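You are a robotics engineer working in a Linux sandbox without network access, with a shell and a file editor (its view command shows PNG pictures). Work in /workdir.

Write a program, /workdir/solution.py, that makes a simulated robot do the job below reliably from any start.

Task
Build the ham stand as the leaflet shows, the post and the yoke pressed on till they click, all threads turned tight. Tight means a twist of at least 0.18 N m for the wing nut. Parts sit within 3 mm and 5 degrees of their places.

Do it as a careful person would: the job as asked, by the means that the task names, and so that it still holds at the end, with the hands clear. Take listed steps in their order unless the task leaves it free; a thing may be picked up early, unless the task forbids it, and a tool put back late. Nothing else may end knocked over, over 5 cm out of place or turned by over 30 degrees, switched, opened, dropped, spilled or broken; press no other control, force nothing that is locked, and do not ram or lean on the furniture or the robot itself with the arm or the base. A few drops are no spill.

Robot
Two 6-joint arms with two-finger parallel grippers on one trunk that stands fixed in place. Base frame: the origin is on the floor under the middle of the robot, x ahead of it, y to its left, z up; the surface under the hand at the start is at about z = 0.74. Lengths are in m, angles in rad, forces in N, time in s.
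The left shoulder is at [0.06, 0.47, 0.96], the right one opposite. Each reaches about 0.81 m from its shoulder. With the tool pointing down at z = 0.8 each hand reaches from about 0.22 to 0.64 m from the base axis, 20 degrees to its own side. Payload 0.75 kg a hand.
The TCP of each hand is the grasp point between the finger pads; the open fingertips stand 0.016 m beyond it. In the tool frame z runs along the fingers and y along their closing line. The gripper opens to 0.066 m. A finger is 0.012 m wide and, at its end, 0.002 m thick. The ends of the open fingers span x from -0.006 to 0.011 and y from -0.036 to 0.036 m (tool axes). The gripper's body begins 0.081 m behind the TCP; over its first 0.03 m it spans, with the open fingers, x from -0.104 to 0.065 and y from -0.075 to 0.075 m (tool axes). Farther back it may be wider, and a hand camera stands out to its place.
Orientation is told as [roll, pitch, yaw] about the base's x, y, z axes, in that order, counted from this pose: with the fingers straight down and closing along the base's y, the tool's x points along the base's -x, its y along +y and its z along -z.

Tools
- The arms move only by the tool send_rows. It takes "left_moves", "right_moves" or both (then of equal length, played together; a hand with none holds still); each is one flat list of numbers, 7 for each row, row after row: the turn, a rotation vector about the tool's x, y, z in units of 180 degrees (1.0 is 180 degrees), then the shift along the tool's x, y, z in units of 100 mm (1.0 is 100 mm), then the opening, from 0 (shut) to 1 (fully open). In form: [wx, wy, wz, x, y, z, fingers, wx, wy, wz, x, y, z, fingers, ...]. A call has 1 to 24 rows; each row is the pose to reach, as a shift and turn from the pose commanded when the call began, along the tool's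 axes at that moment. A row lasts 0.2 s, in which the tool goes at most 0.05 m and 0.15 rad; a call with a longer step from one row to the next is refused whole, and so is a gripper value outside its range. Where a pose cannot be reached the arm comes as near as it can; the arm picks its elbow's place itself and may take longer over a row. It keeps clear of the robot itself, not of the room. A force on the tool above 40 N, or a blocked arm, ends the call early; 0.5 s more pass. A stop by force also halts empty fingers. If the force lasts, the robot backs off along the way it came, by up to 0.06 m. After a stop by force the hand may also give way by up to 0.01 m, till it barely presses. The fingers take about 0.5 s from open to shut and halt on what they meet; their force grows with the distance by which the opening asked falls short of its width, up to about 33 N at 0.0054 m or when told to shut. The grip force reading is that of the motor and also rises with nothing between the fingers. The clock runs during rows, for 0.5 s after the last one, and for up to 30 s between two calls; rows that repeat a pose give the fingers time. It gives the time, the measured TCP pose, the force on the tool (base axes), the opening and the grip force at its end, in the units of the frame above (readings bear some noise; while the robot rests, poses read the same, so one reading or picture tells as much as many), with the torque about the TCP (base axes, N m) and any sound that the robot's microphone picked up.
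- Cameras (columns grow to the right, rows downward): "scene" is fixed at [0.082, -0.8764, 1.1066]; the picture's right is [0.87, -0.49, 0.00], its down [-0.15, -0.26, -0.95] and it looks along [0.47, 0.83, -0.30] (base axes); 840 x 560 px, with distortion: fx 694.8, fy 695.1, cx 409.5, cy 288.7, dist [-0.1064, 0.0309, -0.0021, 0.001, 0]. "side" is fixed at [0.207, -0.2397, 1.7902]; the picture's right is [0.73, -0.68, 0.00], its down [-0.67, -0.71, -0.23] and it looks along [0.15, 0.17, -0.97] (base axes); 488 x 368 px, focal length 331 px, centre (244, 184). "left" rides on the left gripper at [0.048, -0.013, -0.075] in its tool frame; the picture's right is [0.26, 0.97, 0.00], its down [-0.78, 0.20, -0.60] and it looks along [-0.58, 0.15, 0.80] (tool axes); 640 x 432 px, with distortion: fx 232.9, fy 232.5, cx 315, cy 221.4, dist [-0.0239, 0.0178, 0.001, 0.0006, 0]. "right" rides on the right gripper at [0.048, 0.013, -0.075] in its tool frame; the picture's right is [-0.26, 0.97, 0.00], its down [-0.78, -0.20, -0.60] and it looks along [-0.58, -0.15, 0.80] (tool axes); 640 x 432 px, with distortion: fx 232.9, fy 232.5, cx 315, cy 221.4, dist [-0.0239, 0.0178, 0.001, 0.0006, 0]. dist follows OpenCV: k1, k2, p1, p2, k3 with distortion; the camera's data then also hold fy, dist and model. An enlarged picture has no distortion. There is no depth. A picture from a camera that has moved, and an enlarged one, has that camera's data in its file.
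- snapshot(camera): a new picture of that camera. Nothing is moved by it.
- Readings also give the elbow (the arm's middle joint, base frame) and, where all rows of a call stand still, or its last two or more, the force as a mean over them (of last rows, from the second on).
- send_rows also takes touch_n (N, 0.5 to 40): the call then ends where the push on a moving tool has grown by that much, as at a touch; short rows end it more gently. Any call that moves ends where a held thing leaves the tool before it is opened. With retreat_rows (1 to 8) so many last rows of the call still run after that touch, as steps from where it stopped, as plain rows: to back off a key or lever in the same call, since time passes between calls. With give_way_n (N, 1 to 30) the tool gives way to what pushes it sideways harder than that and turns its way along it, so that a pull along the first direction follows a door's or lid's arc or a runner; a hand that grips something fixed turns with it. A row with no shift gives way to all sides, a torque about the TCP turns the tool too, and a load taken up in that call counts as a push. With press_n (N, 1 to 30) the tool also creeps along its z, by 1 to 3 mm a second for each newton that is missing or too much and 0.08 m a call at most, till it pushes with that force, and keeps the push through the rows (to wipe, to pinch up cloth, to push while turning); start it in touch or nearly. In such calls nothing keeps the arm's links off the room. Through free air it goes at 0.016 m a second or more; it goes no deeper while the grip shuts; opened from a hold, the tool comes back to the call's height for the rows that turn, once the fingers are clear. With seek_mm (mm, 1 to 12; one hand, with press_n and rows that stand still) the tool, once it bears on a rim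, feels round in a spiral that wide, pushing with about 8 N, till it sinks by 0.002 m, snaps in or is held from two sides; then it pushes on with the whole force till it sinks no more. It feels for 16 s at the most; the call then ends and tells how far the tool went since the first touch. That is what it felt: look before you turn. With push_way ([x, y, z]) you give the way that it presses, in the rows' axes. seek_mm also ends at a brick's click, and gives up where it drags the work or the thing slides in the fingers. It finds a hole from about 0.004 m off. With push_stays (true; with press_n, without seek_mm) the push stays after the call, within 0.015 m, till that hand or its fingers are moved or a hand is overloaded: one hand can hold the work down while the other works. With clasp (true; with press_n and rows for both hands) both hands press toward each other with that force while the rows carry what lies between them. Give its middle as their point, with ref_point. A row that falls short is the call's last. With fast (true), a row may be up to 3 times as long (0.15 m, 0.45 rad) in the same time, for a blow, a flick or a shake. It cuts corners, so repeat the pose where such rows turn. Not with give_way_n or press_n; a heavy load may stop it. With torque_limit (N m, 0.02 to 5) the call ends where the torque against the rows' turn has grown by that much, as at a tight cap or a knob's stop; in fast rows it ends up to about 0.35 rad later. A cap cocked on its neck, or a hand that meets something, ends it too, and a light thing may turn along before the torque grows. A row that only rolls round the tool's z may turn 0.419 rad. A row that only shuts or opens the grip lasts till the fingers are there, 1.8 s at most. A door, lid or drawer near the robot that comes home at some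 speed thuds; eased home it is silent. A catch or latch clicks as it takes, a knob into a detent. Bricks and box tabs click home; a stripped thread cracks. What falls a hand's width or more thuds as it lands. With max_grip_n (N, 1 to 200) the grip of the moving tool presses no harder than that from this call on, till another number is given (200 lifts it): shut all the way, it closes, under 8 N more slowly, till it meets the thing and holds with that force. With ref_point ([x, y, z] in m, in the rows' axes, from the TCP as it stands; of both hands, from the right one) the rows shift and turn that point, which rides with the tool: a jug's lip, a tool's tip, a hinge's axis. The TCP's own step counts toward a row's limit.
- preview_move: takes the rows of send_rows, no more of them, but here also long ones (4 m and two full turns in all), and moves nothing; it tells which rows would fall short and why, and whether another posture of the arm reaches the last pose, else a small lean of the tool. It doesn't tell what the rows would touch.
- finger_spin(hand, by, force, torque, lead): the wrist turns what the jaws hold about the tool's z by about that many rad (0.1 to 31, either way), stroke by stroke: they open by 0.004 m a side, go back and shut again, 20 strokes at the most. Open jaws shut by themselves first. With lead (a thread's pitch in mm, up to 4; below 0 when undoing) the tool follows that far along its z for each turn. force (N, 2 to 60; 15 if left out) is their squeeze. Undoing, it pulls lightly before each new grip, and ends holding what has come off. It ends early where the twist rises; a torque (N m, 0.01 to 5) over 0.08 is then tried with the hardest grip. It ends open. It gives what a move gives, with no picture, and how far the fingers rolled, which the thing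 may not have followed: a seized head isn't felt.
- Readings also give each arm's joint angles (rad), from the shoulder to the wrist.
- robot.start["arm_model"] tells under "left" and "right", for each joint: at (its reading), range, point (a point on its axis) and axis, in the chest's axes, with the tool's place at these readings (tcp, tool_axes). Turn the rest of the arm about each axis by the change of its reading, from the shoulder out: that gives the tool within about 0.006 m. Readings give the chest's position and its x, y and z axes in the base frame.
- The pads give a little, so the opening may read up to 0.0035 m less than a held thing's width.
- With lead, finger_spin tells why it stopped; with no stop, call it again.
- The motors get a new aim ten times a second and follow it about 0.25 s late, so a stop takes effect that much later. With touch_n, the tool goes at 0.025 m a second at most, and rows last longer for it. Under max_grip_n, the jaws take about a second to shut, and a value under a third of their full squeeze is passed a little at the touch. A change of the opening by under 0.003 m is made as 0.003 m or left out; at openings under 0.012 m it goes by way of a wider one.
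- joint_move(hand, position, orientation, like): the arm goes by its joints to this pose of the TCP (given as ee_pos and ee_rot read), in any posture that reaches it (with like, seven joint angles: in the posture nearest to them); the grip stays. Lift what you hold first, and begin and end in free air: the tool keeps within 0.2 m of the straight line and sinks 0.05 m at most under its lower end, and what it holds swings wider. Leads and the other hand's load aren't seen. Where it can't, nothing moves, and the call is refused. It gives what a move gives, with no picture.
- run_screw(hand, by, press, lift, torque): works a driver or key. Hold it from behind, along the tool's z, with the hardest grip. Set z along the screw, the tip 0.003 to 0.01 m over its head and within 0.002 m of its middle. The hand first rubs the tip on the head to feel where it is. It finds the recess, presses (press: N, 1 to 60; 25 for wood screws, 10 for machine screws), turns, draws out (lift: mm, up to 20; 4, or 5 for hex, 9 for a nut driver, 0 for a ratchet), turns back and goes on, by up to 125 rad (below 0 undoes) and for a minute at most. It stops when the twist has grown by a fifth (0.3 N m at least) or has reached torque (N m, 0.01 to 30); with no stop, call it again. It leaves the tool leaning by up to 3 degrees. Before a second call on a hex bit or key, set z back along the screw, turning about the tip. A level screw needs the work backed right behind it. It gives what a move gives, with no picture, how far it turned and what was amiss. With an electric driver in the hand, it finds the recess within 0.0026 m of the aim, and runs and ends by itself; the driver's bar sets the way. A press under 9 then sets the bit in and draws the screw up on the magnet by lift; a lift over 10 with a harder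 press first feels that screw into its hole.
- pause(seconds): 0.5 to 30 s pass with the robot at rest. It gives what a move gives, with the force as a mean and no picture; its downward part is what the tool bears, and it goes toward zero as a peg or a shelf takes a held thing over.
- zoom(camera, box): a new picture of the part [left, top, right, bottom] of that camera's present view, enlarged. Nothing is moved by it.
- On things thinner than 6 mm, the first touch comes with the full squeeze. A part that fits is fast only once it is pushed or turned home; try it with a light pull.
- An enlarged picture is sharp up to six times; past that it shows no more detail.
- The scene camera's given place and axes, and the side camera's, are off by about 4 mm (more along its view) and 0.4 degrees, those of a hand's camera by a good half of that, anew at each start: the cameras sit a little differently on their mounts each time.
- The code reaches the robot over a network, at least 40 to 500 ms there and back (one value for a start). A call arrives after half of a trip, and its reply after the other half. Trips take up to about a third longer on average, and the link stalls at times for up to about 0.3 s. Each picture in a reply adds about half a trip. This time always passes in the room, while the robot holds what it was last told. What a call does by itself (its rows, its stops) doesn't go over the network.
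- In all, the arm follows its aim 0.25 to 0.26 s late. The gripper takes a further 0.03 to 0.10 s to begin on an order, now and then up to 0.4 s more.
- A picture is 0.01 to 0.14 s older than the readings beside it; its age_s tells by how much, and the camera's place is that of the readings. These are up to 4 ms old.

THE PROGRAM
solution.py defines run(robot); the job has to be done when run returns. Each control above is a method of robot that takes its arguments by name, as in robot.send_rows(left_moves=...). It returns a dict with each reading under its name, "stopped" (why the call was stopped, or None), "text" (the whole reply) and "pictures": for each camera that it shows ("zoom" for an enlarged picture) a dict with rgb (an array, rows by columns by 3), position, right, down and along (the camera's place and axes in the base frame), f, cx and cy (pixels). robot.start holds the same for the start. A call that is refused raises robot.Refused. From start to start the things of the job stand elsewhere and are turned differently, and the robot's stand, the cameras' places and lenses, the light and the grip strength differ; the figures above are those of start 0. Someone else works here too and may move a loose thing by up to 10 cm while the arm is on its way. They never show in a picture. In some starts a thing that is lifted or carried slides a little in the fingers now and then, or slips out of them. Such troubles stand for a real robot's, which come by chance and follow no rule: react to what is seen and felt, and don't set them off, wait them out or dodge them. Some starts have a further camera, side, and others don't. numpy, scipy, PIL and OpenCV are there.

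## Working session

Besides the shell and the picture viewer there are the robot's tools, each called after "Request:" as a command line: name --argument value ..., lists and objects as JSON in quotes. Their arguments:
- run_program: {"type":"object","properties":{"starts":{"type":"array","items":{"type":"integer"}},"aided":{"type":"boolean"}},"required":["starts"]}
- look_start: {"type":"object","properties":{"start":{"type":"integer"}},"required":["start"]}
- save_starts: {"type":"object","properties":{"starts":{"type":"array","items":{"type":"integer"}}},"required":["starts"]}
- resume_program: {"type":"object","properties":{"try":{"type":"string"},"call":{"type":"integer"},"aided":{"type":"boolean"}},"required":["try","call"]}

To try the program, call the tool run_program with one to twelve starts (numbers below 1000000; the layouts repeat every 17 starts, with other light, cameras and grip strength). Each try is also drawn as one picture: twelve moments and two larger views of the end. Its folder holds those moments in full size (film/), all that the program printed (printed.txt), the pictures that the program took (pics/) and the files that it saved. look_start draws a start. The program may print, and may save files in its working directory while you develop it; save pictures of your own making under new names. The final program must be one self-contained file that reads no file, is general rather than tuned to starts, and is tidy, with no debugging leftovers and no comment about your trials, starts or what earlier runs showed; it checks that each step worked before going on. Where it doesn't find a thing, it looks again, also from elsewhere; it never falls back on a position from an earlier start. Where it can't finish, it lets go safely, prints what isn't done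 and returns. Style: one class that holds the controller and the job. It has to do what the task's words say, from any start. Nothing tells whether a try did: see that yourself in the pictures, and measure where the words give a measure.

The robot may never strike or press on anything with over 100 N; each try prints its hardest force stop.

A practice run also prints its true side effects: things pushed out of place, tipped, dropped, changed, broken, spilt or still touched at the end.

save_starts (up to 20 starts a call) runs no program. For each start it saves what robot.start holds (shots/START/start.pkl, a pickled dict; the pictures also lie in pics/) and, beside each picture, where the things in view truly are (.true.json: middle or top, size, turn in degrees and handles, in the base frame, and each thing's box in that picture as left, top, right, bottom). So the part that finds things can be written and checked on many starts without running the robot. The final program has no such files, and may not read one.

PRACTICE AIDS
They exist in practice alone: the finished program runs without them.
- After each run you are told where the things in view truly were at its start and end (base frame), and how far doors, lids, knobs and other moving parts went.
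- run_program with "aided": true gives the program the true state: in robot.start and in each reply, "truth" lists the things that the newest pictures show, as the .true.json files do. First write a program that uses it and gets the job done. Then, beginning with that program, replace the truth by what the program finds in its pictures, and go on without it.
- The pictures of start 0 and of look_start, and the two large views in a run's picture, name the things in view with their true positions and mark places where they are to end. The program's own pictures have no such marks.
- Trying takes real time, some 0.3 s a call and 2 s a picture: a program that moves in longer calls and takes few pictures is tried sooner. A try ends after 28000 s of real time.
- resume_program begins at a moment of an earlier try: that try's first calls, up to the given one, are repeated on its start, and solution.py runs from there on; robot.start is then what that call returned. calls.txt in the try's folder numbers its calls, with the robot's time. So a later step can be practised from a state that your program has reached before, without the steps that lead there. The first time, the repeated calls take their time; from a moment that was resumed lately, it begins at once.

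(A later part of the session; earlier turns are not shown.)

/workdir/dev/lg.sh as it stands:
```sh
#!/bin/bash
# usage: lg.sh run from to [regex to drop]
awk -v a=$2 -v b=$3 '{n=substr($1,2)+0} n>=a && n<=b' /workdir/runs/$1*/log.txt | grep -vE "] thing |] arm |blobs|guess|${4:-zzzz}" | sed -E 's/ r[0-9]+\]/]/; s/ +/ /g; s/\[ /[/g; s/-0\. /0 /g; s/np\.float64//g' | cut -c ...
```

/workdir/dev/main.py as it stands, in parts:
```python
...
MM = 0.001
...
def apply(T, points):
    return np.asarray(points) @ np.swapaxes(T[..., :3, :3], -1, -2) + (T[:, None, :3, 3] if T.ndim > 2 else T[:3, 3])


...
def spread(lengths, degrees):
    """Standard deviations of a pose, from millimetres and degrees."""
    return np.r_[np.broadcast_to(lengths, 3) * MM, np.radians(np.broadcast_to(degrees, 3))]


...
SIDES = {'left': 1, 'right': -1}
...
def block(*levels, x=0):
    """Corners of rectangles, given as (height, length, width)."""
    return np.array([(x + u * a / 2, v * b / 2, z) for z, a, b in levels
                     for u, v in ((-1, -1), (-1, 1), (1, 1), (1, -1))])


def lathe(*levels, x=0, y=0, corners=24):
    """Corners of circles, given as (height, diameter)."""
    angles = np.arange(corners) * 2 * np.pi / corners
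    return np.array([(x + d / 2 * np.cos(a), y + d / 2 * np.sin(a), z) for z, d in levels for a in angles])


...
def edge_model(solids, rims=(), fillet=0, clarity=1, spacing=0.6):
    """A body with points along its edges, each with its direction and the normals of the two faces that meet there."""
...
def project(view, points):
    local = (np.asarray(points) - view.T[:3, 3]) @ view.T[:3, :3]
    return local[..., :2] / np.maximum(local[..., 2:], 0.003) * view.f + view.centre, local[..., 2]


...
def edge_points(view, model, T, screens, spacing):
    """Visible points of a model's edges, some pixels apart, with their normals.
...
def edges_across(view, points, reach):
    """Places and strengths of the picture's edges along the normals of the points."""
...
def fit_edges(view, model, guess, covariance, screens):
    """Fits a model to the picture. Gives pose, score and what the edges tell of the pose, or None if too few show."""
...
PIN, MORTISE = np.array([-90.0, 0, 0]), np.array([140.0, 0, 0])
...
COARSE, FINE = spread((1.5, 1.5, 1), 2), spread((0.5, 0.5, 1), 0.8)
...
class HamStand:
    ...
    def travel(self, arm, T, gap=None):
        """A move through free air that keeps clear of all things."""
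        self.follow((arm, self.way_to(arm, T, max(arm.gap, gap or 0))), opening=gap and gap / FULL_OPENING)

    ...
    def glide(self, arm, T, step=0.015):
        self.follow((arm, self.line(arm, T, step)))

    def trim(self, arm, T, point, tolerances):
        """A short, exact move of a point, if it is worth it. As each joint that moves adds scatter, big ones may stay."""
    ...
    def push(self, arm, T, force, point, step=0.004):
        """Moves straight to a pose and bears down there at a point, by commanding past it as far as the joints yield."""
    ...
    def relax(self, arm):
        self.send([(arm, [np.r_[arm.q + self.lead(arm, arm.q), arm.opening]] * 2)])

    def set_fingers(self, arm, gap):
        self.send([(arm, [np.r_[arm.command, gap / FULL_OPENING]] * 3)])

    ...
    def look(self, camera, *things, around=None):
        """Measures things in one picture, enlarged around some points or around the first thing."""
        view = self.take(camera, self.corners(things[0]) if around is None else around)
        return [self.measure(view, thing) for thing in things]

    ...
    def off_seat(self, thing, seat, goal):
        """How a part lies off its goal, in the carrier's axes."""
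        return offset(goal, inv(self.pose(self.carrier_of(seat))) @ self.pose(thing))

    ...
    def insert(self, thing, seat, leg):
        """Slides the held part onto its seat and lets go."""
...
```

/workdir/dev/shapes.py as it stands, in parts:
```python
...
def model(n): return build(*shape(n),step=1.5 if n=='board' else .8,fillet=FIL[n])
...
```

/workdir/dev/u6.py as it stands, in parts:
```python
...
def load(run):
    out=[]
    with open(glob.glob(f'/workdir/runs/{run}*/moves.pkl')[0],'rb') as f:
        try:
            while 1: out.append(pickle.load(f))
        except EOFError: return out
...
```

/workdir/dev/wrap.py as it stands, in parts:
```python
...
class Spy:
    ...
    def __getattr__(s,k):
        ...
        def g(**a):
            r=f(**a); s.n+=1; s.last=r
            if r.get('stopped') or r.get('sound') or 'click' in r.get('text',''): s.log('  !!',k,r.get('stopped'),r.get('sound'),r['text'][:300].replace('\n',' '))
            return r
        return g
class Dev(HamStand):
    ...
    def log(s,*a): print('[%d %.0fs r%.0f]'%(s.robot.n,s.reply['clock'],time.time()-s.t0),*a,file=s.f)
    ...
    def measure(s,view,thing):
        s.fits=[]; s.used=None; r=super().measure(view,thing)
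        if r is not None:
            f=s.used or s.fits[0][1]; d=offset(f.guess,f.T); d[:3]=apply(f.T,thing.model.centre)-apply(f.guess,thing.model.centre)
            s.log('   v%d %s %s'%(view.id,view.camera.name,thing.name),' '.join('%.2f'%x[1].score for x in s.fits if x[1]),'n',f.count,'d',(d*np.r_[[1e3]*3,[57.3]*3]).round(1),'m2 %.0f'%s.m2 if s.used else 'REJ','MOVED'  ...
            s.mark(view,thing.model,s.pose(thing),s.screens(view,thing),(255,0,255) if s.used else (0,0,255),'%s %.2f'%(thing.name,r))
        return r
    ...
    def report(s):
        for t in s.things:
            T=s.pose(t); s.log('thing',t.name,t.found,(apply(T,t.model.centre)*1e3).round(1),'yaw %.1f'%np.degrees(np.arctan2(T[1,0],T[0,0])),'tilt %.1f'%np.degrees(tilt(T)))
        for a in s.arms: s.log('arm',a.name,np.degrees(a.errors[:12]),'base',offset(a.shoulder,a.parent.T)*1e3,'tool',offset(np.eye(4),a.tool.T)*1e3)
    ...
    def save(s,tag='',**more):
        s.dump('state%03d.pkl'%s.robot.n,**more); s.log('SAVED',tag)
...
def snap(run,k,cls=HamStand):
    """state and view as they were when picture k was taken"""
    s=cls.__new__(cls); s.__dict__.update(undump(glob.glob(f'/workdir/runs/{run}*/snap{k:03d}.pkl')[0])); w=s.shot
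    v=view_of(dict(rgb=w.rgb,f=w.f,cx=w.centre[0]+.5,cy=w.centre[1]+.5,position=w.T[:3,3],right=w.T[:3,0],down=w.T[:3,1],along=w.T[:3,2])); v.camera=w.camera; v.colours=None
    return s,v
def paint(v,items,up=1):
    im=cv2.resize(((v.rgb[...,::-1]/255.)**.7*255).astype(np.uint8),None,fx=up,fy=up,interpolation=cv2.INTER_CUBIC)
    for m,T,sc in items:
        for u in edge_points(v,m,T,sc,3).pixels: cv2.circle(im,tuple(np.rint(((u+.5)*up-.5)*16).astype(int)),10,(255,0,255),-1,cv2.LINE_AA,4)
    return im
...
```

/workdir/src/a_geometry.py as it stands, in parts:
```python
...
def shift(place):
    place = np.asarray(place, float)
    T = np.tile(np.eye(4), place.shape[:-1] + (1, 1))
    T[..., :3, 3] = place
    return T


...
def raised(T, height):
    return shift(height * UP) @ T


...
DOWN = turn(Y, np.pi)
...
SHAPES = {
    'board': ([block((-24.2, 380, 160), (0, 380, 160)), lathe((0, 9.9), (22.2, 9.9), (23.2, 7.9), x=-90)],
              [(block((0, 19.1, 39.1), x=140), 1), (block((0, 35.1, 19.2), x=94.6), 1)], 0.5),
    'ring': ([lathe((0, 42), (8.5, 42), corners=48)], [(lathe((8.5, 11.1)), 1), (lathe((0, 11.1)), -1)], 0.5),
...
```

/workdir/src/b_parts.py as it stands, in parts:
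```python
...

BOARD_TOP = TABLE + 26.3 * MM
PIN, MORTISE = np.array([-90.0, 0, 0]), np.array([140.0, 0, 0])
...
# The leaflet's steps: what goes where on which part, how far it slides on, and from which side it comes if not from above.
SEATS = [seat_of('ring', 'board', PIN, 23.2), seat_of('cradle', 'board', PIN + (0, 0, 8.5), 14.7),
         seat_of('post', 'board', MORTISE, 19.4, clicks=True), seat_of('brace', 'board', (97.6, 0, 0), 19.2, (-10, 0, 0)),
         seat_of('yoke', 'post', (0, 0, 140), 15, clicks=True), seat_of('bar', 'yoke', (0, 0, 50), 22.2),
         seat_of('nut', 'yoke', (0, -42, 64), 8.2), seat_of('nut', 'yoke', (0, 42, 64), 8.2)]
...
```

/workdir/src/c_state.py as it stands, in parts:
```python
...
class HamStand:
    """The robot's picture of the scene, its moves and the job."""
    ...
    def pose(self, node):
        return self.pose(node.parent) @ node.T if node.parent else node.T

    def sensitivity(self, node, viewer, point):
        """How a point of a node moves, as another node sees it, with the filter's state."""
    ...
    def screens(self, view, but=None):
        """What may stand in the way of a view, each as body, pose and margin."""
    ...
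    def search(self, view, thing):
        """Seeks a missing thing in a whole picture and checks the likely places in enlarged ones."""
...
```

```bash
cd /workdir; ls runs/018_start5 | grep -v -E "snap|^v[0-9]" | head -30; tail -15 runs/018_start5/calls.txt | cut -c1-220; grep -il -E "click|sound|hear" -r runs/*/ --include=*.txt --include=*.json | head; dev/lg.sh 018 168 999 "" 190
```

```text
calls.txt
film
film.png
log.txt
moves.pkl
pics
printed.txt
solution.py
state079.pkl
state104.pkl
state114.pkl
state132.pkl
state141.pkl
state157.pkl
state168.pkl
state189.pkl
175 293.7 s zoom
176 295.8 s send_rows
177 295.9 s zoom
178 298.3 s send_rows
179 298.5 s zoom
180 300.8 s send_rows
181 301.9 s send_rows
182 302.0 s zoom
183 304.1 s send_rows
184 305.2 s send_rows
185 305.3 s zoom
186 306.6 s send_rows
187 307.9 s send_rows
188 310.5 s send_rows
189 310.7 s zoom
[168 281s] v168 right post 0.77 n 341 d [0. 0.1 0.1 0 0.1 0 ] m2 0 
[168 281s] > insert post lean 60
[170 290s] follow right miss [-0.6 3.4 -4.4 4.6 -0.1 -1.5] mm [1.7 0.6 0.2] F [3.7, 2.4, -2.4]
[171 290s] v171 right post 0.75 n 342 d [0 0. 0. 0 0 -0.1] m2 0 
[172 290s] v172 right board 0.96 n 109 d [1.4 -0.2 0.7 0. -0.2 0 ] m2 1 
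[173 290s] v173 right board 0.95 n 122 d [0 0.1 0.4 0.1 0 0. ] m2 1 
[173 290s] v173 right post 0.75 n 308 d [0 0. 0. 0. 0 -0.] m2 0 
[173 290s] doubt 0.41
[174 294s] follow right miss [0.1 4.8 0.3 2. 1.2 -2.5] mm [-0.4 -0.1 -2. ] F [-0.8, -0.8, -4.1]
[175 294s] v175 right board 0.92 n 113 d [0.2 0.2 0.5 0.1 0. -0.1] m2 2 
[175 294s] v175 right post 0.75 n 314 d [0 0. 0. 0. 0 0.] m2 0 
[175 294s] doubt 0.41
[176 296s] follow right miss [0. 3. 0. 8.4 1.5 -1.3] mm [0.5 0.2 -0.5] F [1.6, -0.3, -0.3]
[176 296s] trim [0.7 0.3 -1. 0.2 -0.1 -0.1] -> [-0.2 -0.5 0.5 -0.1 -0.3 0.3] [0. 7. 0. 17. 3. -11.]
[177 296s] v177 right board 0.95 n 109 d [0 -0.3 -0.4 0. 0. 0 ] m2 1 
[177 296s] v177 right post 0.76 n 305 d [0. 0. 0 0 0. -0.] m2 0 
[177 296s] doubt 0.35
[177 296s] trim [-0.3 -0.8 0.1 -0.1 -0.2 0.3] -> ok
[178 298s] follow right miss [2. 2.1 0. 8.9 3.9 -3.7] mm [-0.2 1.1 0.2] F [1.6, 0.5, -2.8]
[178 298s] trim [-0.3 -0.8 -8.9 -0.1 -0.2 0.3] -> [0.4 -1.6 -0.3 -0.2 -0.1 0.1] [2. 26. 0. 26. 9. -38.]
[179 298s] v179 right board 0.91 n 115 d [0.2 0 0.2 0.1 0 0. ] m2 1 
[179 298s] v179 right post 0.37 0.75 n 306 d [0. -0.1 0.1 -0.9 0. -0.1] m2 0 MOVED
[179 298s] doubt 1.77
[179 298s] off_seat [-0.3 -0.6 13.7 0 -0.8 -0.2]
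[180 301s] push 3 N: left [0.4 0 2.3 0.5 0. -0.1] F [-1.3, 1.4, 5.0]
[182 302s] v182 right board 0.92 n 113 d [0.1 0.4 0.7 0.1 0 0. ] m2 2 
[182 302s] v182 right post 0.74 n 303 d [0 0 0 -0.1 0. 0 ] m2 0 
[182 302s] doubt 0.63
[182 302s] off_seat [-0.6 -0.3 2.4 -0.2 0.5 -0.1]
[183 304s] push 10 N: left [0.7 0.9 0.6 -0.3 -0.5 -0.2] F [-7.9, -5.5, 16.5]
[185 305s] v185 right board 0.93 n 106 d [-0.1 -0.2 -0.2 0 0. 0 ] m2 1 
[185 305s] v185 right post 0.56 0.74 n 298 d [-0.1 -0.3 0.5 0.3 0.4 -0.8] m2 0 MOVED
[185 305s] doubt 1.77
[185 305s] off_seat [-0.5 -0.1 0.7 0. -0.1 -0.8]
[187 308s] set_fingers right ask 66.0 gap 66.1 F 0.2
[188 310s] follow right miss [-2.1 2.4 -0.6 10.2 5.3 -12.1] mm [1.4 0. 0.7] F [0.7, 0.1, -1.6]
[189 310s] v189 right post 0.76 n 366 d [0.9 0.5 2.1 0.4 -0.2 0.5] m2 2 
[189 310s] v189 right board 0.91 n 291 d [0.5 0.7 1.8 0.2 0 0 ] m2 3 
[189 310s] SAVED 
```

```bash
cd /workdir; cat dev/sheet.py; python3 dev/sheet.py 018 3 520 173 177 179 182 185 189; cat dev/u3.py; cat dev/mk.py; ls dev
```

```text
import sys,cv2,glob,numpy as np
run=glob.glob('/workdir/runs/'+sys.argv[1]+'*')[0]; cols=int(sys.argv[2]); W=int(sys.argv[3]); ims=[]
for a in sys.argv[4:]:
    lo,hi=(list(map(int,a.split('-')))*2)[:2]
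    for k in range(lo,hi+1):
        im=cv2.imread(f'{run}/v{k:03d}.jpg') if glob.glob(f'{run}/v{k:03d}.jpg') else None
        if im is not None: ims.append(cv2.resize(im,(W,W*27//40),interpolation=cv2.INTER_AREA))
ims+=[0*ims[0]]*(-len(ims)%cols)
cv2.imwrite('/workdir/pics/a.png',np.vstack([np.hstack(ims[k:k+cols]) for k in range(0,len(ims),cols)]))
import time; t=time.time()
from wrap import *
print('import',time.time()-t,{k:len(p.grasps.T) for k,p in PARTS.items() if k!='board'},[len(h.T) for h in HANDLES])
import json
def fake(n):
    """state from the truth of a start; obstacles carved from truth boxes"""
    st=pickle.load(open(f'/workdir/shots/{n}/start.pkl','rb')); s=HamStand(Bag(start=st)); T={}
    for f in glob.glob(f'/workdir/shots/{n}/pics/*.true.json'):
        for t in json.load(open(f))['things']: T[t['name'],tuple(t['centre'])]=t
    sol=[]
    for (name,c),t in T.items():
        th=next((x for x in s.things if TRUE[x.name]==name and not x.found),None); R=turn(Z,np.radians(t['yaw']))
        if th is None: sol.append(apply(shift(c)@R,box(*[(-d/2,d/2) for d in t['size']]))); continue
        cands=[R@PARTS[th.name].rests[-1][0]] if t['tilt']<45 else [turn(Z,k*np.pi/2)@R@r for k in range(4) for r,_ in PARTS[th.name].rests if abs(r[2,2])<.5]
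        v=view_of(st['pictures']['side']); best=None
        for P in cands:
            P=raised(P,TABLE); P[:2,3]+=np.array(c[:2])-apply(P,th.model.centre)[:2]
            f=fit_edges(v,th.model,P,np.diag(spread(4,(.3,.3,1))**2),[]) if len(cands)>1 else None; sc=f.score if f else 0
            if best is None or sc>best[0]: best=sc,P
        s.put(th,None,best[1],ON_SUPPORT,1)
    H=heights_of(*[V for V in sol if V[:,2].min()<.9])[::2,::2]; s.unknown=(H[...,None]>LEVELS+.001)|(VOXELS[...,0]<.26)
    for a in s.arms: a.q=s.joints_at(a,shift((.3,.42*SIDES[a.name],1.03))@DOWN); s.refresh(a)
    return s
def plot(s,extra=()):
    r=s.room(); im=cv2.applyColorMap(np.uint8(np.clip((r.hard-TABLE)*3000,0,255)),cv2.COLORMAP_BONE); im[r.taken>0,2]=120
    for V,c in extra: cv2.polylines(im,[cv2.convexHull(np.int32(np.c_[cells_of(V)[::-1]]))],True,c,1)
    return im[350:30:-1,680:40:-1]
if __name__=='__main__':
  ims=[]
  for n in range(17):
    s=fake(n); t=time.time(); w=s.work_place()
    if not w: print(n,'none',[x.found for x in s.things]); continue
    B=w.path[-1]; print(n,'%.1fs'%(time.time()-t),'post',apply(B,MORTISE*MM)[:2],'turn %.0f'%np.degrees(offset(w.path[0],B)[5]),'seat %.1f'%s.seat_effort(B[None])[0],[x.name for x in w.in_way],[round(float(c.cost),1) for c in s.handles_for(w.path,s.room(s.board,*w.in_way))])
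    ims.append(cv2.resize(plot(s,[(apply(B,s.board.model.solids[0]),(0,255,0))]),None,fx=.6,fy=.6,interpolation=cv2.INTER_AREA))
  ims+=[0*ims[0]]*3; cv2.imwrite('../pics/a.png',np.vstack([np.hstack(ims[k:k+4]) for k in range(0,len(ims)-3,4)]))
import glob
open('/workdir/dev/main.py','w').write(''.join(open(f).read() for f in sorted(glob.glob('/workdir/src/?_*.py'))))
__pycache__
cal.pkl
geo.py
kin.py
lg.sh
main.py
mk.py
par.json
shapes.py
sheet.py
t1.py
t2.py
t3.py
t4.py
t5.py
t6.py
t7.py
t8.py
u1.py
u2.py
u3.py
u4.py
u5.py
u6.py
u7.py
u8.py
wrap.py
```

View /workdir/pics/a.png

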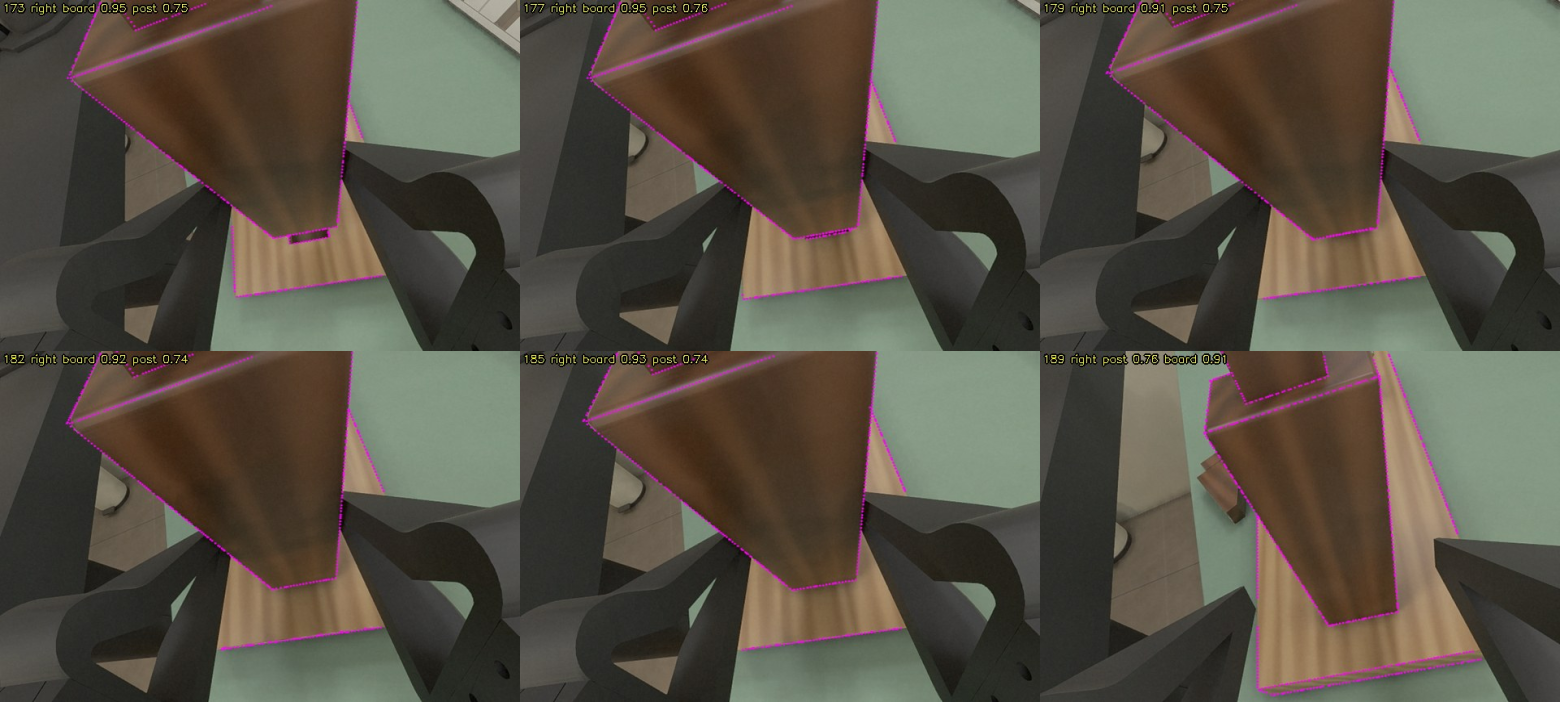

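View /workdir/runs/018_start5/film.png

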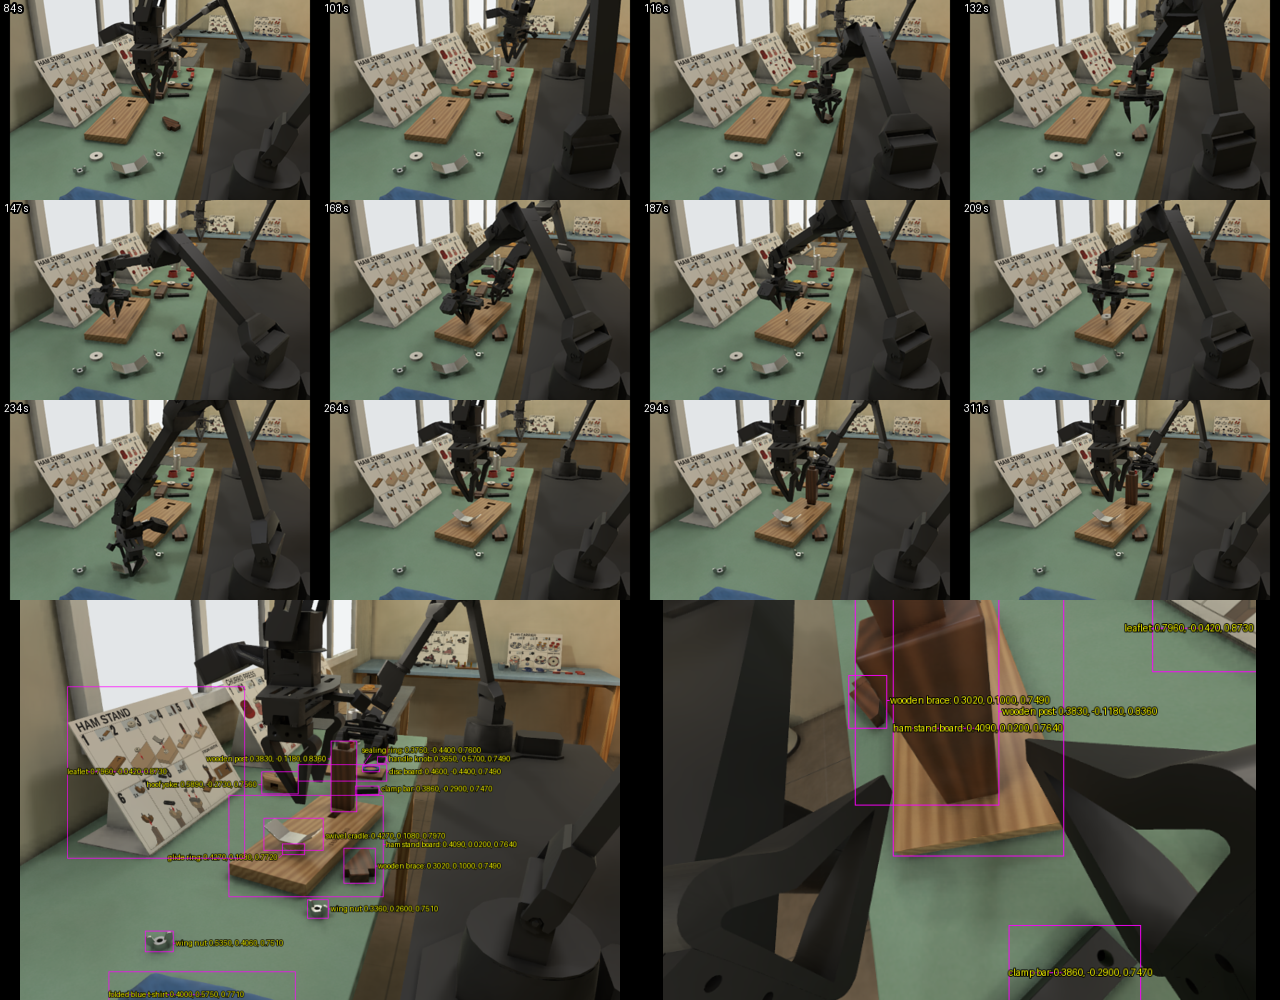

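```bash
cd /workdir; python3 - <<'E'
import json,glob
T={}
for n in (0,5):
  for f in glob.glob(f'/workdir/shots/{n}/pics/*.true.json'):
    for t in json.load(open(f))['things']: T[n,t['name']]=t
for k,t in T.items():
    if any(w in k[1] for w in('ham','glide','swivel','wooden','hoof','clamp','wing')): print(k,{a:b for a,b in t.items() if a not in('name','box')})
E
cat runs/018_start5/printed.txt | head -20; python3 - <<'E'
import pickle
st=pickle.load(open('/workdir/shots/5/start.pkl','rb')); print([k for k in st]); print(st['text'][:300])
E
```

```text
(0, 'ham stand board') {'centre': [0.568, -0.052, 0.764], 'size': [0.38, 0.16, 0.049], 'yaw': -89.0, 'tilt': 0, 'foot_top_z': [0.74, 0.789]}
(0, 'glide ring') {'centre': [0.367, 0.166, 0.744], 'size': [0.042, 0.042, 0.009], 'yaw': 39.0, 'tilt': 0, 'foot_top_z': [0.74, 0.749]}
(0, 'swivel cradle') {'centre': [0.387, 0.295, 0.76], 'size': [0.042, 0.105, 0.039], 'yaw': -95.0, 'tilt': 0, 'foot_top_z': [0.74, 0.779]}
(0, 'wooden brace') {'centre': [0.326, -0.08, 0.749], 'size': [0.056, 0.018, 0.099], 'yaw': -104.0, 'tilt': 90, 'foot_top_z': [0.74, 0.758]}
(0, 'clamp bar') {'centre': [0.288, -0.294, 0.747], 'size': [0.026, 0.112, 0.014], 'yaw': -1.0, 'tilt': 0, 'foot_top_z': [0.74, 0.754]}
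(0, 'wooden post') {'centre': [0.4, -0.295, 0.754], 'size': [0.028, 0.05, 0.174], 'yaw': -118.0, 'tilt': 90, 'foot_top_z': [0.74, 0.768]}
(0, 'hoof yoke') {'centre': [0.55, -0.368, 0.776], 'size': [0.032, 0.112, 0.072], 'yaw': -77.0, 'tilt': 0, 'foot_top_z': [0.74, 0.812]}
(0, 'wing nut') {'centre': [0.425, 0.06, 0.751], 'size': [0.039, 0.02, 0.023], 'yaw': 73.0, 'tilt': 0, 'foot_top_z': [0.74, 0.763]}
(5, 'ham stand board') {'centre': [0.56, 0.042, 0.764], 'size': [0.38, 0.16, 0.049], 'yaw': -85.0, 'tilt': 0, 'foot_top_z': [0.74, 0.789]}
(5, 'glide ring') {'centre': [0.528, 0.321, 0.744], 'size': [0.042, 0.042, 0.009], 'yaw': -22.0, 'tilt': 0, 'foot_top_z': [0.74, 0.749]}
(5, 'swivel cradle') {'centre': [0.395, 0.358, 0.76], 'size': [0.042, 0.105, 0.039], 'yaw': 127.0, 'tilt': 0, 'foot_top_z': [0.74, 0.779]}
(5, 'wooden brace') {'centre': [0.354, 0.044, 0.749], 'size': [0.056, 0.018, 0.099], 'yaw': -117.0, 'tilt': 90, 'foot_top_z': [0.74, 0.758]}
(5, 'clamp bar') {'centre': [0.386, -0.29, 0.747], 'size': [0.026, 0.112, 0.014], 'yaw': -69.0, 'tilt': 0, 'foot_top_z': [0.74, 0.754]}
(5, 'wooden post') {'centre': [0.355, -0.132, 0.754], 'size': [0.028, 0.05, 0.174], 'yaw': -86.0, 'tilt': 90, 'foot_top_z': [0.74, 0.768]}
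(5, 'hoof yoke') {'centre': [0.589, -0.273, 0.756], 'size': [0.032, 0.112, 0.072], 'yaw': -103.0, 'tilt': 90, 'foot_top_z': [0.74, 0.772]}
(5, 'wing nut') {'centre': [0.535, 0.406, 0.751], 'size': [0.039, 0.02, 0.023], 'yaw': -141.0, 'tilt': 0, 'foot_top_z': [0.74, 0.763]}

['stopped', 'text', 'clock', 'left_ee_pos', 'left_ee_rot', 'left_force', 'left_ft_torque', 'left_finger_gap', 'left_grip_force', 'left_joint angles', 'left_elbow', 'right_ee_pos', 'right_ee_rot', 'right_force', 'right_ft_torque', 'right_finger_gap', 'right_grip_force', 'right_joint angles', 'right_elbow', 'chest position', 'chest axes', 'pictures', 'arm_model']
clock: 0.0
left_ee_pos: [0.3165, 0.1586, 1.0554]
left_ee_rot: [0.016, 0.012, -0.003]
left_force: [-0.3, -0.8, 0.9]
left_ft_torque: [0.02, 0.02, -0.02]
left_finger_gap: 0.0661
left_grip_force: 0.0
left_joint angles: [0.881, 0.164, 0.0, 1.379, 0.0, 1.621, 0.878]
left_elbow: [0.1281, 0.387, 1.2461]
rig
```

```bash
cd /workdir/dev; cat > v1.py <<'E'
from wrap import *
ims=[]
for k in (83,85,86,118):
    try: s,v=snap('018',k)
    except Exception as e: print(k,e); continue
    s.fits=[]; HamStand.measure(s,v,s.board); B=s.pose(s.board)
    c=project(v,apply(B,PIN*MM+[0,0,.011]))[0]; d=project(v,apply(B,PIN*MM))[1]; r=int(.022*v.f/d)
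    up=600/(2*r)
    a=paint(v,[],up); b=paint(v,[(s.board.model,B,s.screens(v,s.board))],up)
    x,y=(c*up).astype(int); a,b=[np.pad(i,((300,300),(300,300),(0,0)))[y:y+600,x:x+600] for i in (a,b)]
    ims.append(np.vstack([a,b]))
cv2.imwrite('../pics/a.png',cv2.resize(np.hstack(ims),None,fx=.65,fy=.65,interpolation=cv2.INTER_AREA))
E
python3 v1.py; ls ../runs/018_start5 | grep snap | tr '\n' ' '
```

```text
83 list index out of range
85 list index out of range
snap082.pkl snap084.pkl snap086.pkl snap088.pkl snap090.pkl snap092.pkl snap102.pkl snap104.pkl snap107.pkl snap109.pkl snap111.pkl snap114.pkl snap116.pkl snap117.pkl snap118.pkl snap120.pkl snap122.pkl snap125.pkl snap128.pkl snap132.pkl snap134.pkl snap136.pkl snap138.pkl snap141.pkl snap144.pkl snap145.pkl snap146.pkl snap148.pkl snap150.pkl snap153.pkl snap157.pkl snap161.pkl snap163.pkl snap165.pkl snap168.pkl snap171.pkl snap172.pkl snap173.pkl snap175.pkl snap177.pkl snap179.pkl snap182.pkl snap185.pkl snap189.pkl 
```

View /workdir/pics/a.png

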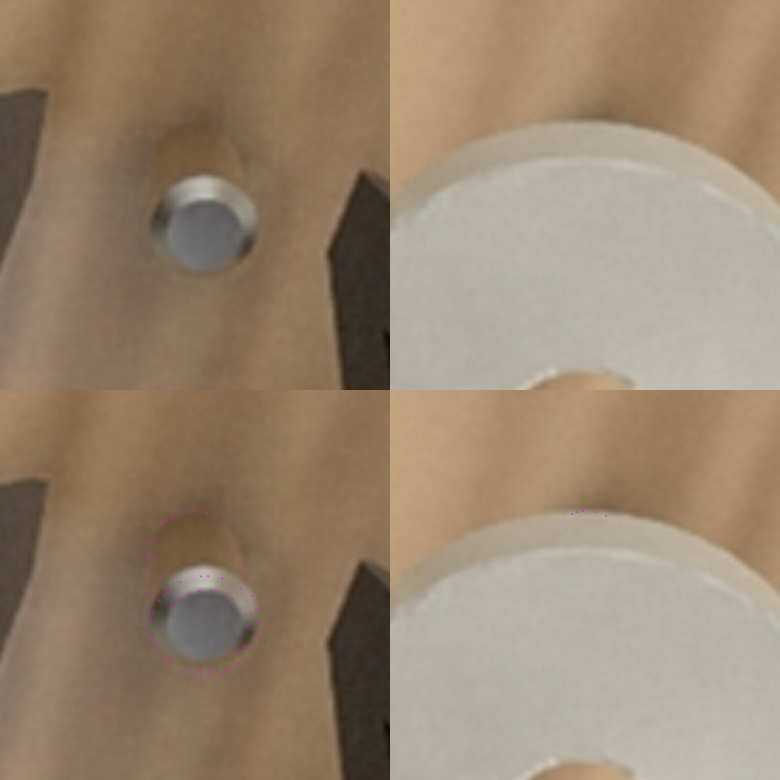

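```bash
cd /workdir/dev; cat > ref.py <<'E'
"""refine shape parameters from snapshots: ref(kind, fn, p0, runs)"""
from wrap import *
from scipy.spatial import cKDTree
import re
def shots(kind,runs,least=.6,maxn=60):
    out=[]
    for r in runs:
        for l in open(glob.glob(f'/workdir/runs/{r}*/log.txt')[0]):
            m=re.search(r' v(\d+) (\w+) %s ([\d. ]+) n (\d+)'%kind,l)
            if m and float(m[3].split()[-1])>least and m[2] in SIDES and 'REJ' not in l: out.append((r,int(m[1])))
    out=sorted(set(out)); return out[::max(1,len(out)//maxn)]
def ref(kind,fn,p0,runs,rounds=2,least=.6,maxn=60,near=.3,sig=1.):
    data=[]
    for r,k in shots(kind,runs,least,maxn):
        s,v=snap(r,k)
        for t in s.things:
            if t.name==kind and t.found:
                T=s.pose(t)
                if norm(apply(T,t.model.centre)-v.T[:3,3])>near: continue
                A=s.sensitivity(t,v.camera,T[:3,3]); C=A@s.P@A.T+np.diag(spread(.5,.3)**2)
                data.append([v,T,C,s.screens(v,t)])
    p=dict(p0); names=list(p); print(len(data),'views')
    for it in range(rounds):
        m=edge_model(*fn(**p)); ms=[edge_model(*fn(**{**p,n:p[n]+.25}),spacing=.15) if len(fn(**p))==4 else edge_model(*(list(fn(**p|{n:p[n]+.25}))+[1])[:4],spacing=.15) for n in names]
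        H=np.eye(len(p))/sig**2; g=np.array([(p0[n]-p[n])/sig**2 for n in names]); sc=[]
        for d in data:
            v,T,C,scr=d; f=fit_edges(v,m,T,C,scr)
            if not f or f.score<least: continue
            sc.append(f.score); P=edge_points(v,m,f.T,scr,3); pl,st=edges_across(v,P,5); b=np.arange(len(pl)),(st*np.exp(-.5*(pl/2)**2)).argmax(1); miss,st=pl[b],st[b]
            K=np.zeros((len(miss),len(names)))
            for j,mm in enumerate(ms):
                Q=edge_points(v,mm,f.T,[],.5); key=lambda P:np.c_[P.pixels,6*np.c_[P.along[:,0]**2-P.along[:,1]**2,2*P.along.prod(1)]]
                i=cKDTree(key(Q)).query(key(P))[1]; K[:,j]=((Q.pixels[i]-P.pixels)*Q.normals[i]).sum(1)*(Q.normals[i]*P.normals).sum(1)/.25
            K[abs(K)>2.5*(v.f/P.depth*MM)[:,None]]=0
            w=st/(1+(miss/1.5)**2)/(.4**2+(.15*MM*v.f/P.depth)**2)/max(1,len(miss)/25); J=P.J[:,:7]
            Ci=np.zeros((7,7)); Ci[:6,:6]=inv(C); Ci[6,6]=1/(.15*MM)**2; G=K.T*w-K.T*w@J@inv(J.T*w@J+Ci)@(J.T*w); H+=G@K; g+=G@miss
        st=np.linalg.solve(H,g); p={n:p[n]+x for n,x in zip(names,st)}
        print('score %.3f n %d'%(np.mean(sc),len(sc)),{n:'%.2f±%.2f'%(p[n],e) for n,e in zip(names,np.sqrt(np.diag(inv(H))))})
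    return p
E
cat > v2.py <<'E'
from ref import *
def board(th,L,W,pd,ph,pc,px,m1x,m1a,m1b,m2x,m2a,m2b):
    return ([block((-th,L,W),(0,L,W)),lathe((0,pd),(ph-pc,pd),(ph,pd-2*pc),x=px)],[(block((0,m1a,m1b),x=m1x),1),(block((0,m2a,m2b),x=m2x),1)],.5)
ref('board',board,dict(th=24.2,L=380,W=160,pd=9.9,ph=22,pc=1.3,px=-90,m1x=140,m1a=19.1,m1b=39.1,m2x=94.6,m2a=35.1,m2b=19.2),['014','015','016','017','018'],3,maxn=90,near=.35)
E
time python3 v2.py
```

```text
38 views
score 0.919 n 38 {'th': '24.19±0.26', 'L': '380.07±0.12', 'W': '160.11±0.15', 'pd': '9.85±0.13', 'ph': '21.52±0.22', 'pc': '1.37±0.08', 'px': '-89.93±0.15', 'm1x': '140.01±0.11', 'm1a': '19.22±0.11', 'm1b': '39.43±0.15', 'm2x': '94.71±0.17', 'm2a': '34.94±0.14', 'm2b': '19.34±0.10'}
score 0.923 n 38 {'th': '24.28±0.25', 'L': '380.14±0.11', 'W': '160.18±0.15', 'pd': '9.83±0.13', 'ph': '21.39±0.21', 'pc': '1.40±0.08', 'px': '-89.85±0.16', 'm1x': '140.04±0.11', 'm1a': '19.26±0.11', 'm1b': '39.49±0.15', 'm2x': '94.77±0.17', 'm2a': '34.93±0.14', 'm2b': '19.36±0.10'}
score 0.925 n 38 {'th': '24.30±0.24', 'L': '380.21±0.10', 'W': '160.26±0.15', 'pd': '9.84±0.12', 'ph': '21.31±0.21', 'pc': '1.41±0.08', 'px': '-89.81±0.16', 'm1x': '140.07±0.11', 'm1a': '19.27±0.11', 'm1b': '39.51±0.15', 'm2x': '94.80±0.17', 'm2a': '34.94±0.14', 'm2b': '19.38±0.10'}
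real	0m30.311s
user	0m40.457s
sys	0m3.364s
```

```bash
cd /workdir; python3 - <<'E'
import re
def sub(f,a,b):
    t=open(f).read(); assert t.count(a)==1,(f,a,t.count(a)); open(f,'w').write(t.replace(a,b))
sub('src/a_geometry.py',"""block((-24.2, 380, 160), (0, 380, 160)), lathe((0, 9.9), (22.2, 9.9), (23.2, 7.9), x=-90)],
              [(block((0, 19.1, 39.1), x=140), 1), (block((0, 35.1, 19.2), x=94.6), 1)], 0.5)""","""block((-24.1, 380, 160), (0, 380, 160)), lathe((0, 9.9), (19.6, 9.9), (21, 7.1), x=-90)],
              [(block((0, 19.2, 39.4), x=140), 1), (block((0, 35, 19.3), x=94.7), 1)], 0.5)""")
sub('src/b_parts.py',"26.3 * MM","28 * MM")
sub('src/b_parts.py',"PIN, 23.2)","PIN, 21)")
sub('src/b_parts.py',"8.5), 14.7)","8.5), 12.5)")
sub('dev/wrap.py',"""            if r.get('stopped') or r.get('sound') or 'click' in r.get('text',''): s.log('  !!',k,r.get('stopped'),r.get('sound'),r['text'][:300].replace('\\n',' '))""",
"""            odd=[l for l in r.get('text','').split('\\n') if l.strip() and not l.startswith(('clock','left_','right_','chest'))]; keys={a:r[a] for a in r if a not in s.start}
            if k not in('zoom','snapshot') and (odd or keys or r.get('stopped')): s.log('  !!',k,r.get('stopped'),keys,' | '.join(odd)[:400])""")
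E
cat > dev/ed.py <<'E'
def sub(f,a,b,n=1):
    f=f if '/' in f else __import__('glob').glob('/workdir/src/'+f+'_*.py')[0]
    t=open(f).read(); assert t.count(a)==n,(f,a,t.count(a)); open(f,'w').write(t.replace(a,b))
E
python3 dev/mk.py
cat > solution.py <<'E'
import sys; sys.path.insert(0,'/workdir/dev')
from wrap import *
def run(robot):
    s=Dev(robot,'018_start5',189)
    try:
        post=s.things[3]; post.seat=SEATS[2]; arm=s.arms[1]
        top=s.pose(post)@shift((0,0,.155))
        T=shift(top[:3,3])@DOWN@shift((-.0037,0,-.0175))
        s.travel(arm,raised(T,.03),.03); s.set_fingers(arm,0); s.look(arm.camera,post,s.board)
        s.look(s.cameras['scene'],post,s.board)
        top=s.pose(post)@shift((0,0,.155))
        T=shift(top[:3,3])@DOWN@shift((-.0037,0,-.0175))
        s.glide(arm,raised(T,.004),.005); s.trim(arm,raised(T,.002),top[:3,3],COARSE)
        for f in (5,10,15,20,25,30):
            s.push(arm,T,f,top[:3,3]); s.log(robot.start and s.reply['right_ft_torque']); s.look(s.cameras['scene'],post,s.board); s.log('off',s.off_seat(post,SEATS[2],SEATS[2].T)*U)
        s.relax(arm); s.glide(arm,raised(T,.04)); s.look(arm.camera,post,s.board)
    except Exception: traceback.print_exc(file=sys.stdout)
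    s.report(); s.save()
E
```

```text
(no output)
```

Request:
resume_program --try "018_start5" --call 189

```text
start 5: the program ran to its end; ended at 345 s after 22 calls; force stops 0; side effects: none; picture: runs/019_start5/film.png
truly, at the start (base frame, m): ham stand board middle [0.56, 0.042, 0.764], turned -85.0 degrees; glide ring middle [0.528, 0.321, 0.744], turned -22.0 degrees; swivel cradle middle [0.395, 0.358, 0.76], turned 127.0 degrees; wooden brace middle [0.354, 0.044, 0.749], turned -117.0 degrees; clamp bar middle [0.386, -0.29, 0.747], turned -69.0 degrees; wooden post middle [0.355, -0.132, 0.754], turned -86.0 degrees; hoof yoke middle [0.589, -0.273, 0.756], turned -103.0 degrees; wing nut middle [0.336, 0.26, 0.751], turned 162.0 degrees; wing nut middle [0.535, 0.406, 0.751], turned -141.0 degrees; sealing ring middle [0.375, -0.44, 0.76], turned 90.0 degrees; star disc middle [0.46, -0.44, 0.761], turned 90.0 degrees; disc board middle [0.46, -0.44, 0.749], turned -90.0 degrees
truly, at the end (base frame, m): ham stand board middle [0.409, 0.02, 0.764], turned -101.0 degrees; glide ring middle [0.427, 0.108, 0.772], turned -123.0 degrees; swivel cradle middle [0.427, 0.108, 0.797], turned -101.0 degrees; wooden brace middle [0.302, 0.1, 0.749], turned -160.0 degrees; clamp bar middle [0.386, -0.29, 0.747], turned -69.0 degrees; wooden post middle [0.383, -0.118, 0.836], turned 79.0 degrees; hoof yoke middle [0.589, -0.273, 0.756], turned -103.0 degrees; wing nut middle [0.336, 0.26, 0.751], turned 162.0 degrees; wing nut middle [0.535, 0.406, 0.751], turned -141.0 degrees; folded blue t-shirt middle [0.4, 0.575, 0.771], turned -89.0 degrees; folded white t-shirt middle [0.41, 0.579, 0.75], turned -91.0 degrees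; sealing ring middle [0.375, -0.44, 0.76], turned 90.0 degrees; star disc middle [0.46, -0.44, 0.761], turned 90.0 degrees; disc board middle [0.46, -0.44, 0.749], turned -90.0 degrees; ribbon disc middle [0.545, -0.44, 0.761], turned 90.0 degrees; leaflet middle [0.796, -0.042, 0.873], turned -93.0 degrees
```

```bash
cd /workdir; cat runs/019_start5/printed.txt; dev/lg.sh 019 0 999 "" 260
```

```text
[190 310s] !! send_rows None {"right joints allow a turn about the tool's z of": [2.094, -3.84]} right joints allow a turn about the tool's z of: [2.094, -3.84]
[191 317s] !! send_rows None {"right joints allow a turn about the tool's z of": [2.094, -3.84]} right joints allow a turn about the tool's z of: [2.094, -3.84]
[191 318s] follow right miss [0 4.1 -5.2 2.4 2.1 -3.8] mm [0.2 0.9 -0.5] F [2.0, 1.5, 0.6]
[192 318s] !! send_rows None {'left_mean force': [0.56, -0.06, 0.45], 'right_mean force': [1.31, 1.59, 0.27], "right joints allow a turn about the tool's z of": [2.094, -3.84]} right joints allow a turn about the tool's z of: [2.094, -3.84]
[192 320s] set_fingers right ask 0.0 gap 0.0 F 18.1
[193 320s] v193 right post 0.62 0.67 n 334 d [0.3 -0.1 -0.2 -0.1 0.1 0.2] m2 1 
[193 320s] v193 right board 0.93 n 264 d [-0.2 0.2 0.1 0. 0. 0. ] m2 1 
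[194 320s] v194 scene post 0.68 0.78 n 421 d [0.7 -1.8 0.4 0.5 0.2 2.3] m2 0 MOVED
[194 320s] v194 scene board 0.82 n 299 d [0.7 -0.4 0.2 -0.1 0. 0. ] m2 6 
[195 320s] !! send_rows None {"right joints allow a turn about the tool's z of": [2.094, -3.84]} right joints allow a turn about the tool's z of: [2.094, -3.84]
[195 324s] follow right miss [-0.8 2.4 -5.1 1.6 2.9 0.9] mm [0.5 0.4 0.3] F [2.6, 4.5, 1.8]
[196 324s] !! send_rows None {"right joints allow a turn about the tool's z of": [2.094, -3.84]} right joints allow a turn about the tool's z of: [2.094, -3.84]
[196 326s] follow right miss [0. 0. -4.9 0. 6.9 -1.3] mm [-0.1 -0.1 1.4] F [-3.0, -3.2, -1.1]
[196 326s] trim [-0.5 -0.5 -2.3 0 -0.1 0.1] -> [0.1 0.1 -1.4 0.1 -0.2 -0.1] [0. 0. 3. 0. 0. -3.]
[197 326s] !! send_rows None {'left_mean force': [0.63, -0.01, 0.34], 'right_mean force': [1.08, 1.48, 2.1], "right joints allow a turn about the tool's z of": [2.094, -3.84]} right joints allow a turn about the tool's z of: [2.094, -3.84]
[197 328s] push 5 N: left [0.6 -0.3 -0.7 0.1 -0.2 -0.1] F [0.1, 1.1, 2.6]
[197 328s] [0.13, -0.03, -0.02]
[198 328s] v198 scene post 0.77 n 389 d [0.2 -0.8 -0.4 0.1 0. 0.1] m2 0 
[198 328s] v198 scene board 0.87 n 292 d [0 -0.1 0.1 0 0. 0 ] m2 2 
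[198 328s] off_seat [1.2 0.3 0.1 -0.3 0.6 2.2]
[198 328s] off [1.18 0.28 0.14 -0.28 0.64 2.22]
[199 328s] !! send_rows None {'left_mean force': [0.95, -0.17, 0.21], 'right_mean force': [-2.83, -3.77, 2.55], "right joints allow a turn about the tool's z of": [2.094, -3.84]} right joints allow a turn about the tool's z of: [2.094, -3.84]
[199 330s] push 10 N: left [-0.4 -0.5 -2.6 -0.3 0.4 0.3] F [-1.5, -2.6, 3.6]
[199 330s] [-0.05, 0.11, 0.07]
[200 330s] v200 scene post 0.77 n 380 d [0.1 -0.4 -0.2 0.1 0. 0 ] m2 0 
[200 330s] v200 scene board 0.88 n 295 d [0 0. 0.1 0 0. 0 ] m2 2 
[200 330s] off_seat [1.5 0.5 -0.1 -0.3 0.7 2.2]
[200 330s] off [1.49 0.48 -0.11 -0.3 0.71 2.23]
[201 330s] !! send_rows None {'left_mean force': [0.39, 0.04, 0.33], 'right_mean force': [-1.22, -1.12, 3.29], "right joints allow a turn about the tool's z of": [2.094, -3.84]} right joints allow a turn about the tool's z of: [2.094, -3.84]
[201 332s] push 15 N: left [-0.1 -1.6 -2.5 -0.5 0.2 -0.2] F [-3.7, -3.2, 3.4]
[201 332s] [0.14, -0.12, 0.0]
[202 332s] v202 scene post 0.76 n 386 d [0. -0.3 -0.1 0. 0 0. ] m2 0 
[202 332s] v202 scene board 0.88 n 293 d [0 0. 0. 0 0. -0.] m2 1 
[202 332s] off_seat [1.7 0.6 -0.3 -0.3 0.7 2.2]
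[202 332s] off [1.73 0.61 -0.26 -0.3 0.74 2.25]
[203 332s] !! send_rows None {'left_mean force': [0.68, -0.07, -0.14], 'right_mean force': [3.53, 4.44, 11.41], "right joints allow a turn about the tool's z of": [2.094, -3.84]} right joints allow a turn about the tool's z of: [2.094, -3.84]
[203 335s] push 20 N: left [0.3 0.2 -2.6 -0.1 0.2 0. ] F [3.8, 4.8, 11.7]
[203 335s] [-0.09, 0.16, -0.06]
[204 335s] v204 scene post 0.78 n 378 d [0.1 -0.2 -0.1 0. 0. 0. ] m2 0 
[204 335s] v204 scene board 0.87 n 285 d [0. 0.1 0. 0 0. 0 ] m2 1 
[204 335s] off_seat [2. 0.7 -0.4 -0.3 0.8 2.3]
[204 335s] off [1.98 0.73 -0.39 -0.3 0.76 2.27]
[205 335s] !! send_rows None {'left_mean force': [0.47, -0.16, 0.2], 'right_mean force': [0.19, 0.19, 12.79], "right joints allow a turn about the tool's z of": [2.094, -3.84]} right joints allow a turn about the tool's z of: [2.094, -3.84]
[205 338s] push 25 N: left [-0.2 -1.1 -2.2 -0.3 0.2 -0.2] F [-0.4, -0.7, 11.4]
[205 338s] [0.21, -0.1, -0.01]
[206 338s] v206 scene post 0.78 n 367 d [0. -0.2 -0.1 0. 0 0 ] m2 0 
[206 338s] v206 scene board 0.87 n 291 d [0 0.1 0. 0 0. 0 ] m2 1 
[206 338s] off_seat [2.2 0.8 -0.5 -0.3 0.8 2.3]
[206 338s] off [2.17 0.82 -0.49 -0.3 0.79 2.27]
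[207 338s] !! send_rows None {'left_mean force': [0.28, -0.53, -0.12], 'right_mean force': [-0.19, -0.04, 17.38], "right joints allow a turn about the tool's z of": [2.094, -3.84]} right joints allow a turn about the tool's z of: [2.094, -3.84]
[207 341s] push 30 N: left [0.2 -0.2 -2.5 -0.1 0.1 0 ] F [-2.5, -1.3, 16.4]
[207 341s] [0.13, -0.12, -0.03]
[208 341s] v208 scene post 0.78 n 348 d [0. -0.1 -0.1 0. 0. 0. ] m2 0 
[208 341s] v208 scene board 0.87 n 296 d [0 0.1 0. 0 0. 0 ] m2 0 
[208 341s] off_seat [2.3 0.9 -0.6 -0.3 0.8 2.3]
[208 341s] off [2.3 0.89 -0.58 -0.31 0.82 2.27]
[209 341s] !! send_rows None {"right joints allow a turn about the tool's z of": [2.094, -3.84]} right joints allow a turn about the tool's z of: [2.094, -3.84]
[210 342s] !! send_rows None {"right joints allow a turn about the tool's z of": [2.094, -3.84]} right joints allow a turn about the tool's z of: [2.094, -3.84]
[210 344s] follow right miss [-1.1 -3.8 9.4 1.6 -4.8 -1.4] mm [-0.7 -1.1 -1. ] F [-0.8, -1.9, -0.7]
[211 344s] v211 right post 0.32 0.58 n 387 d [-4. 3.7 0.4 -0.8 2.2 -2.3] m2 1 MOVED
[211 344s] v211 right board 0.93 n 265 d [0.9 -0.2 -0.1 0 0 -0.1] m2 2 
[211 344s] SAVED 
```

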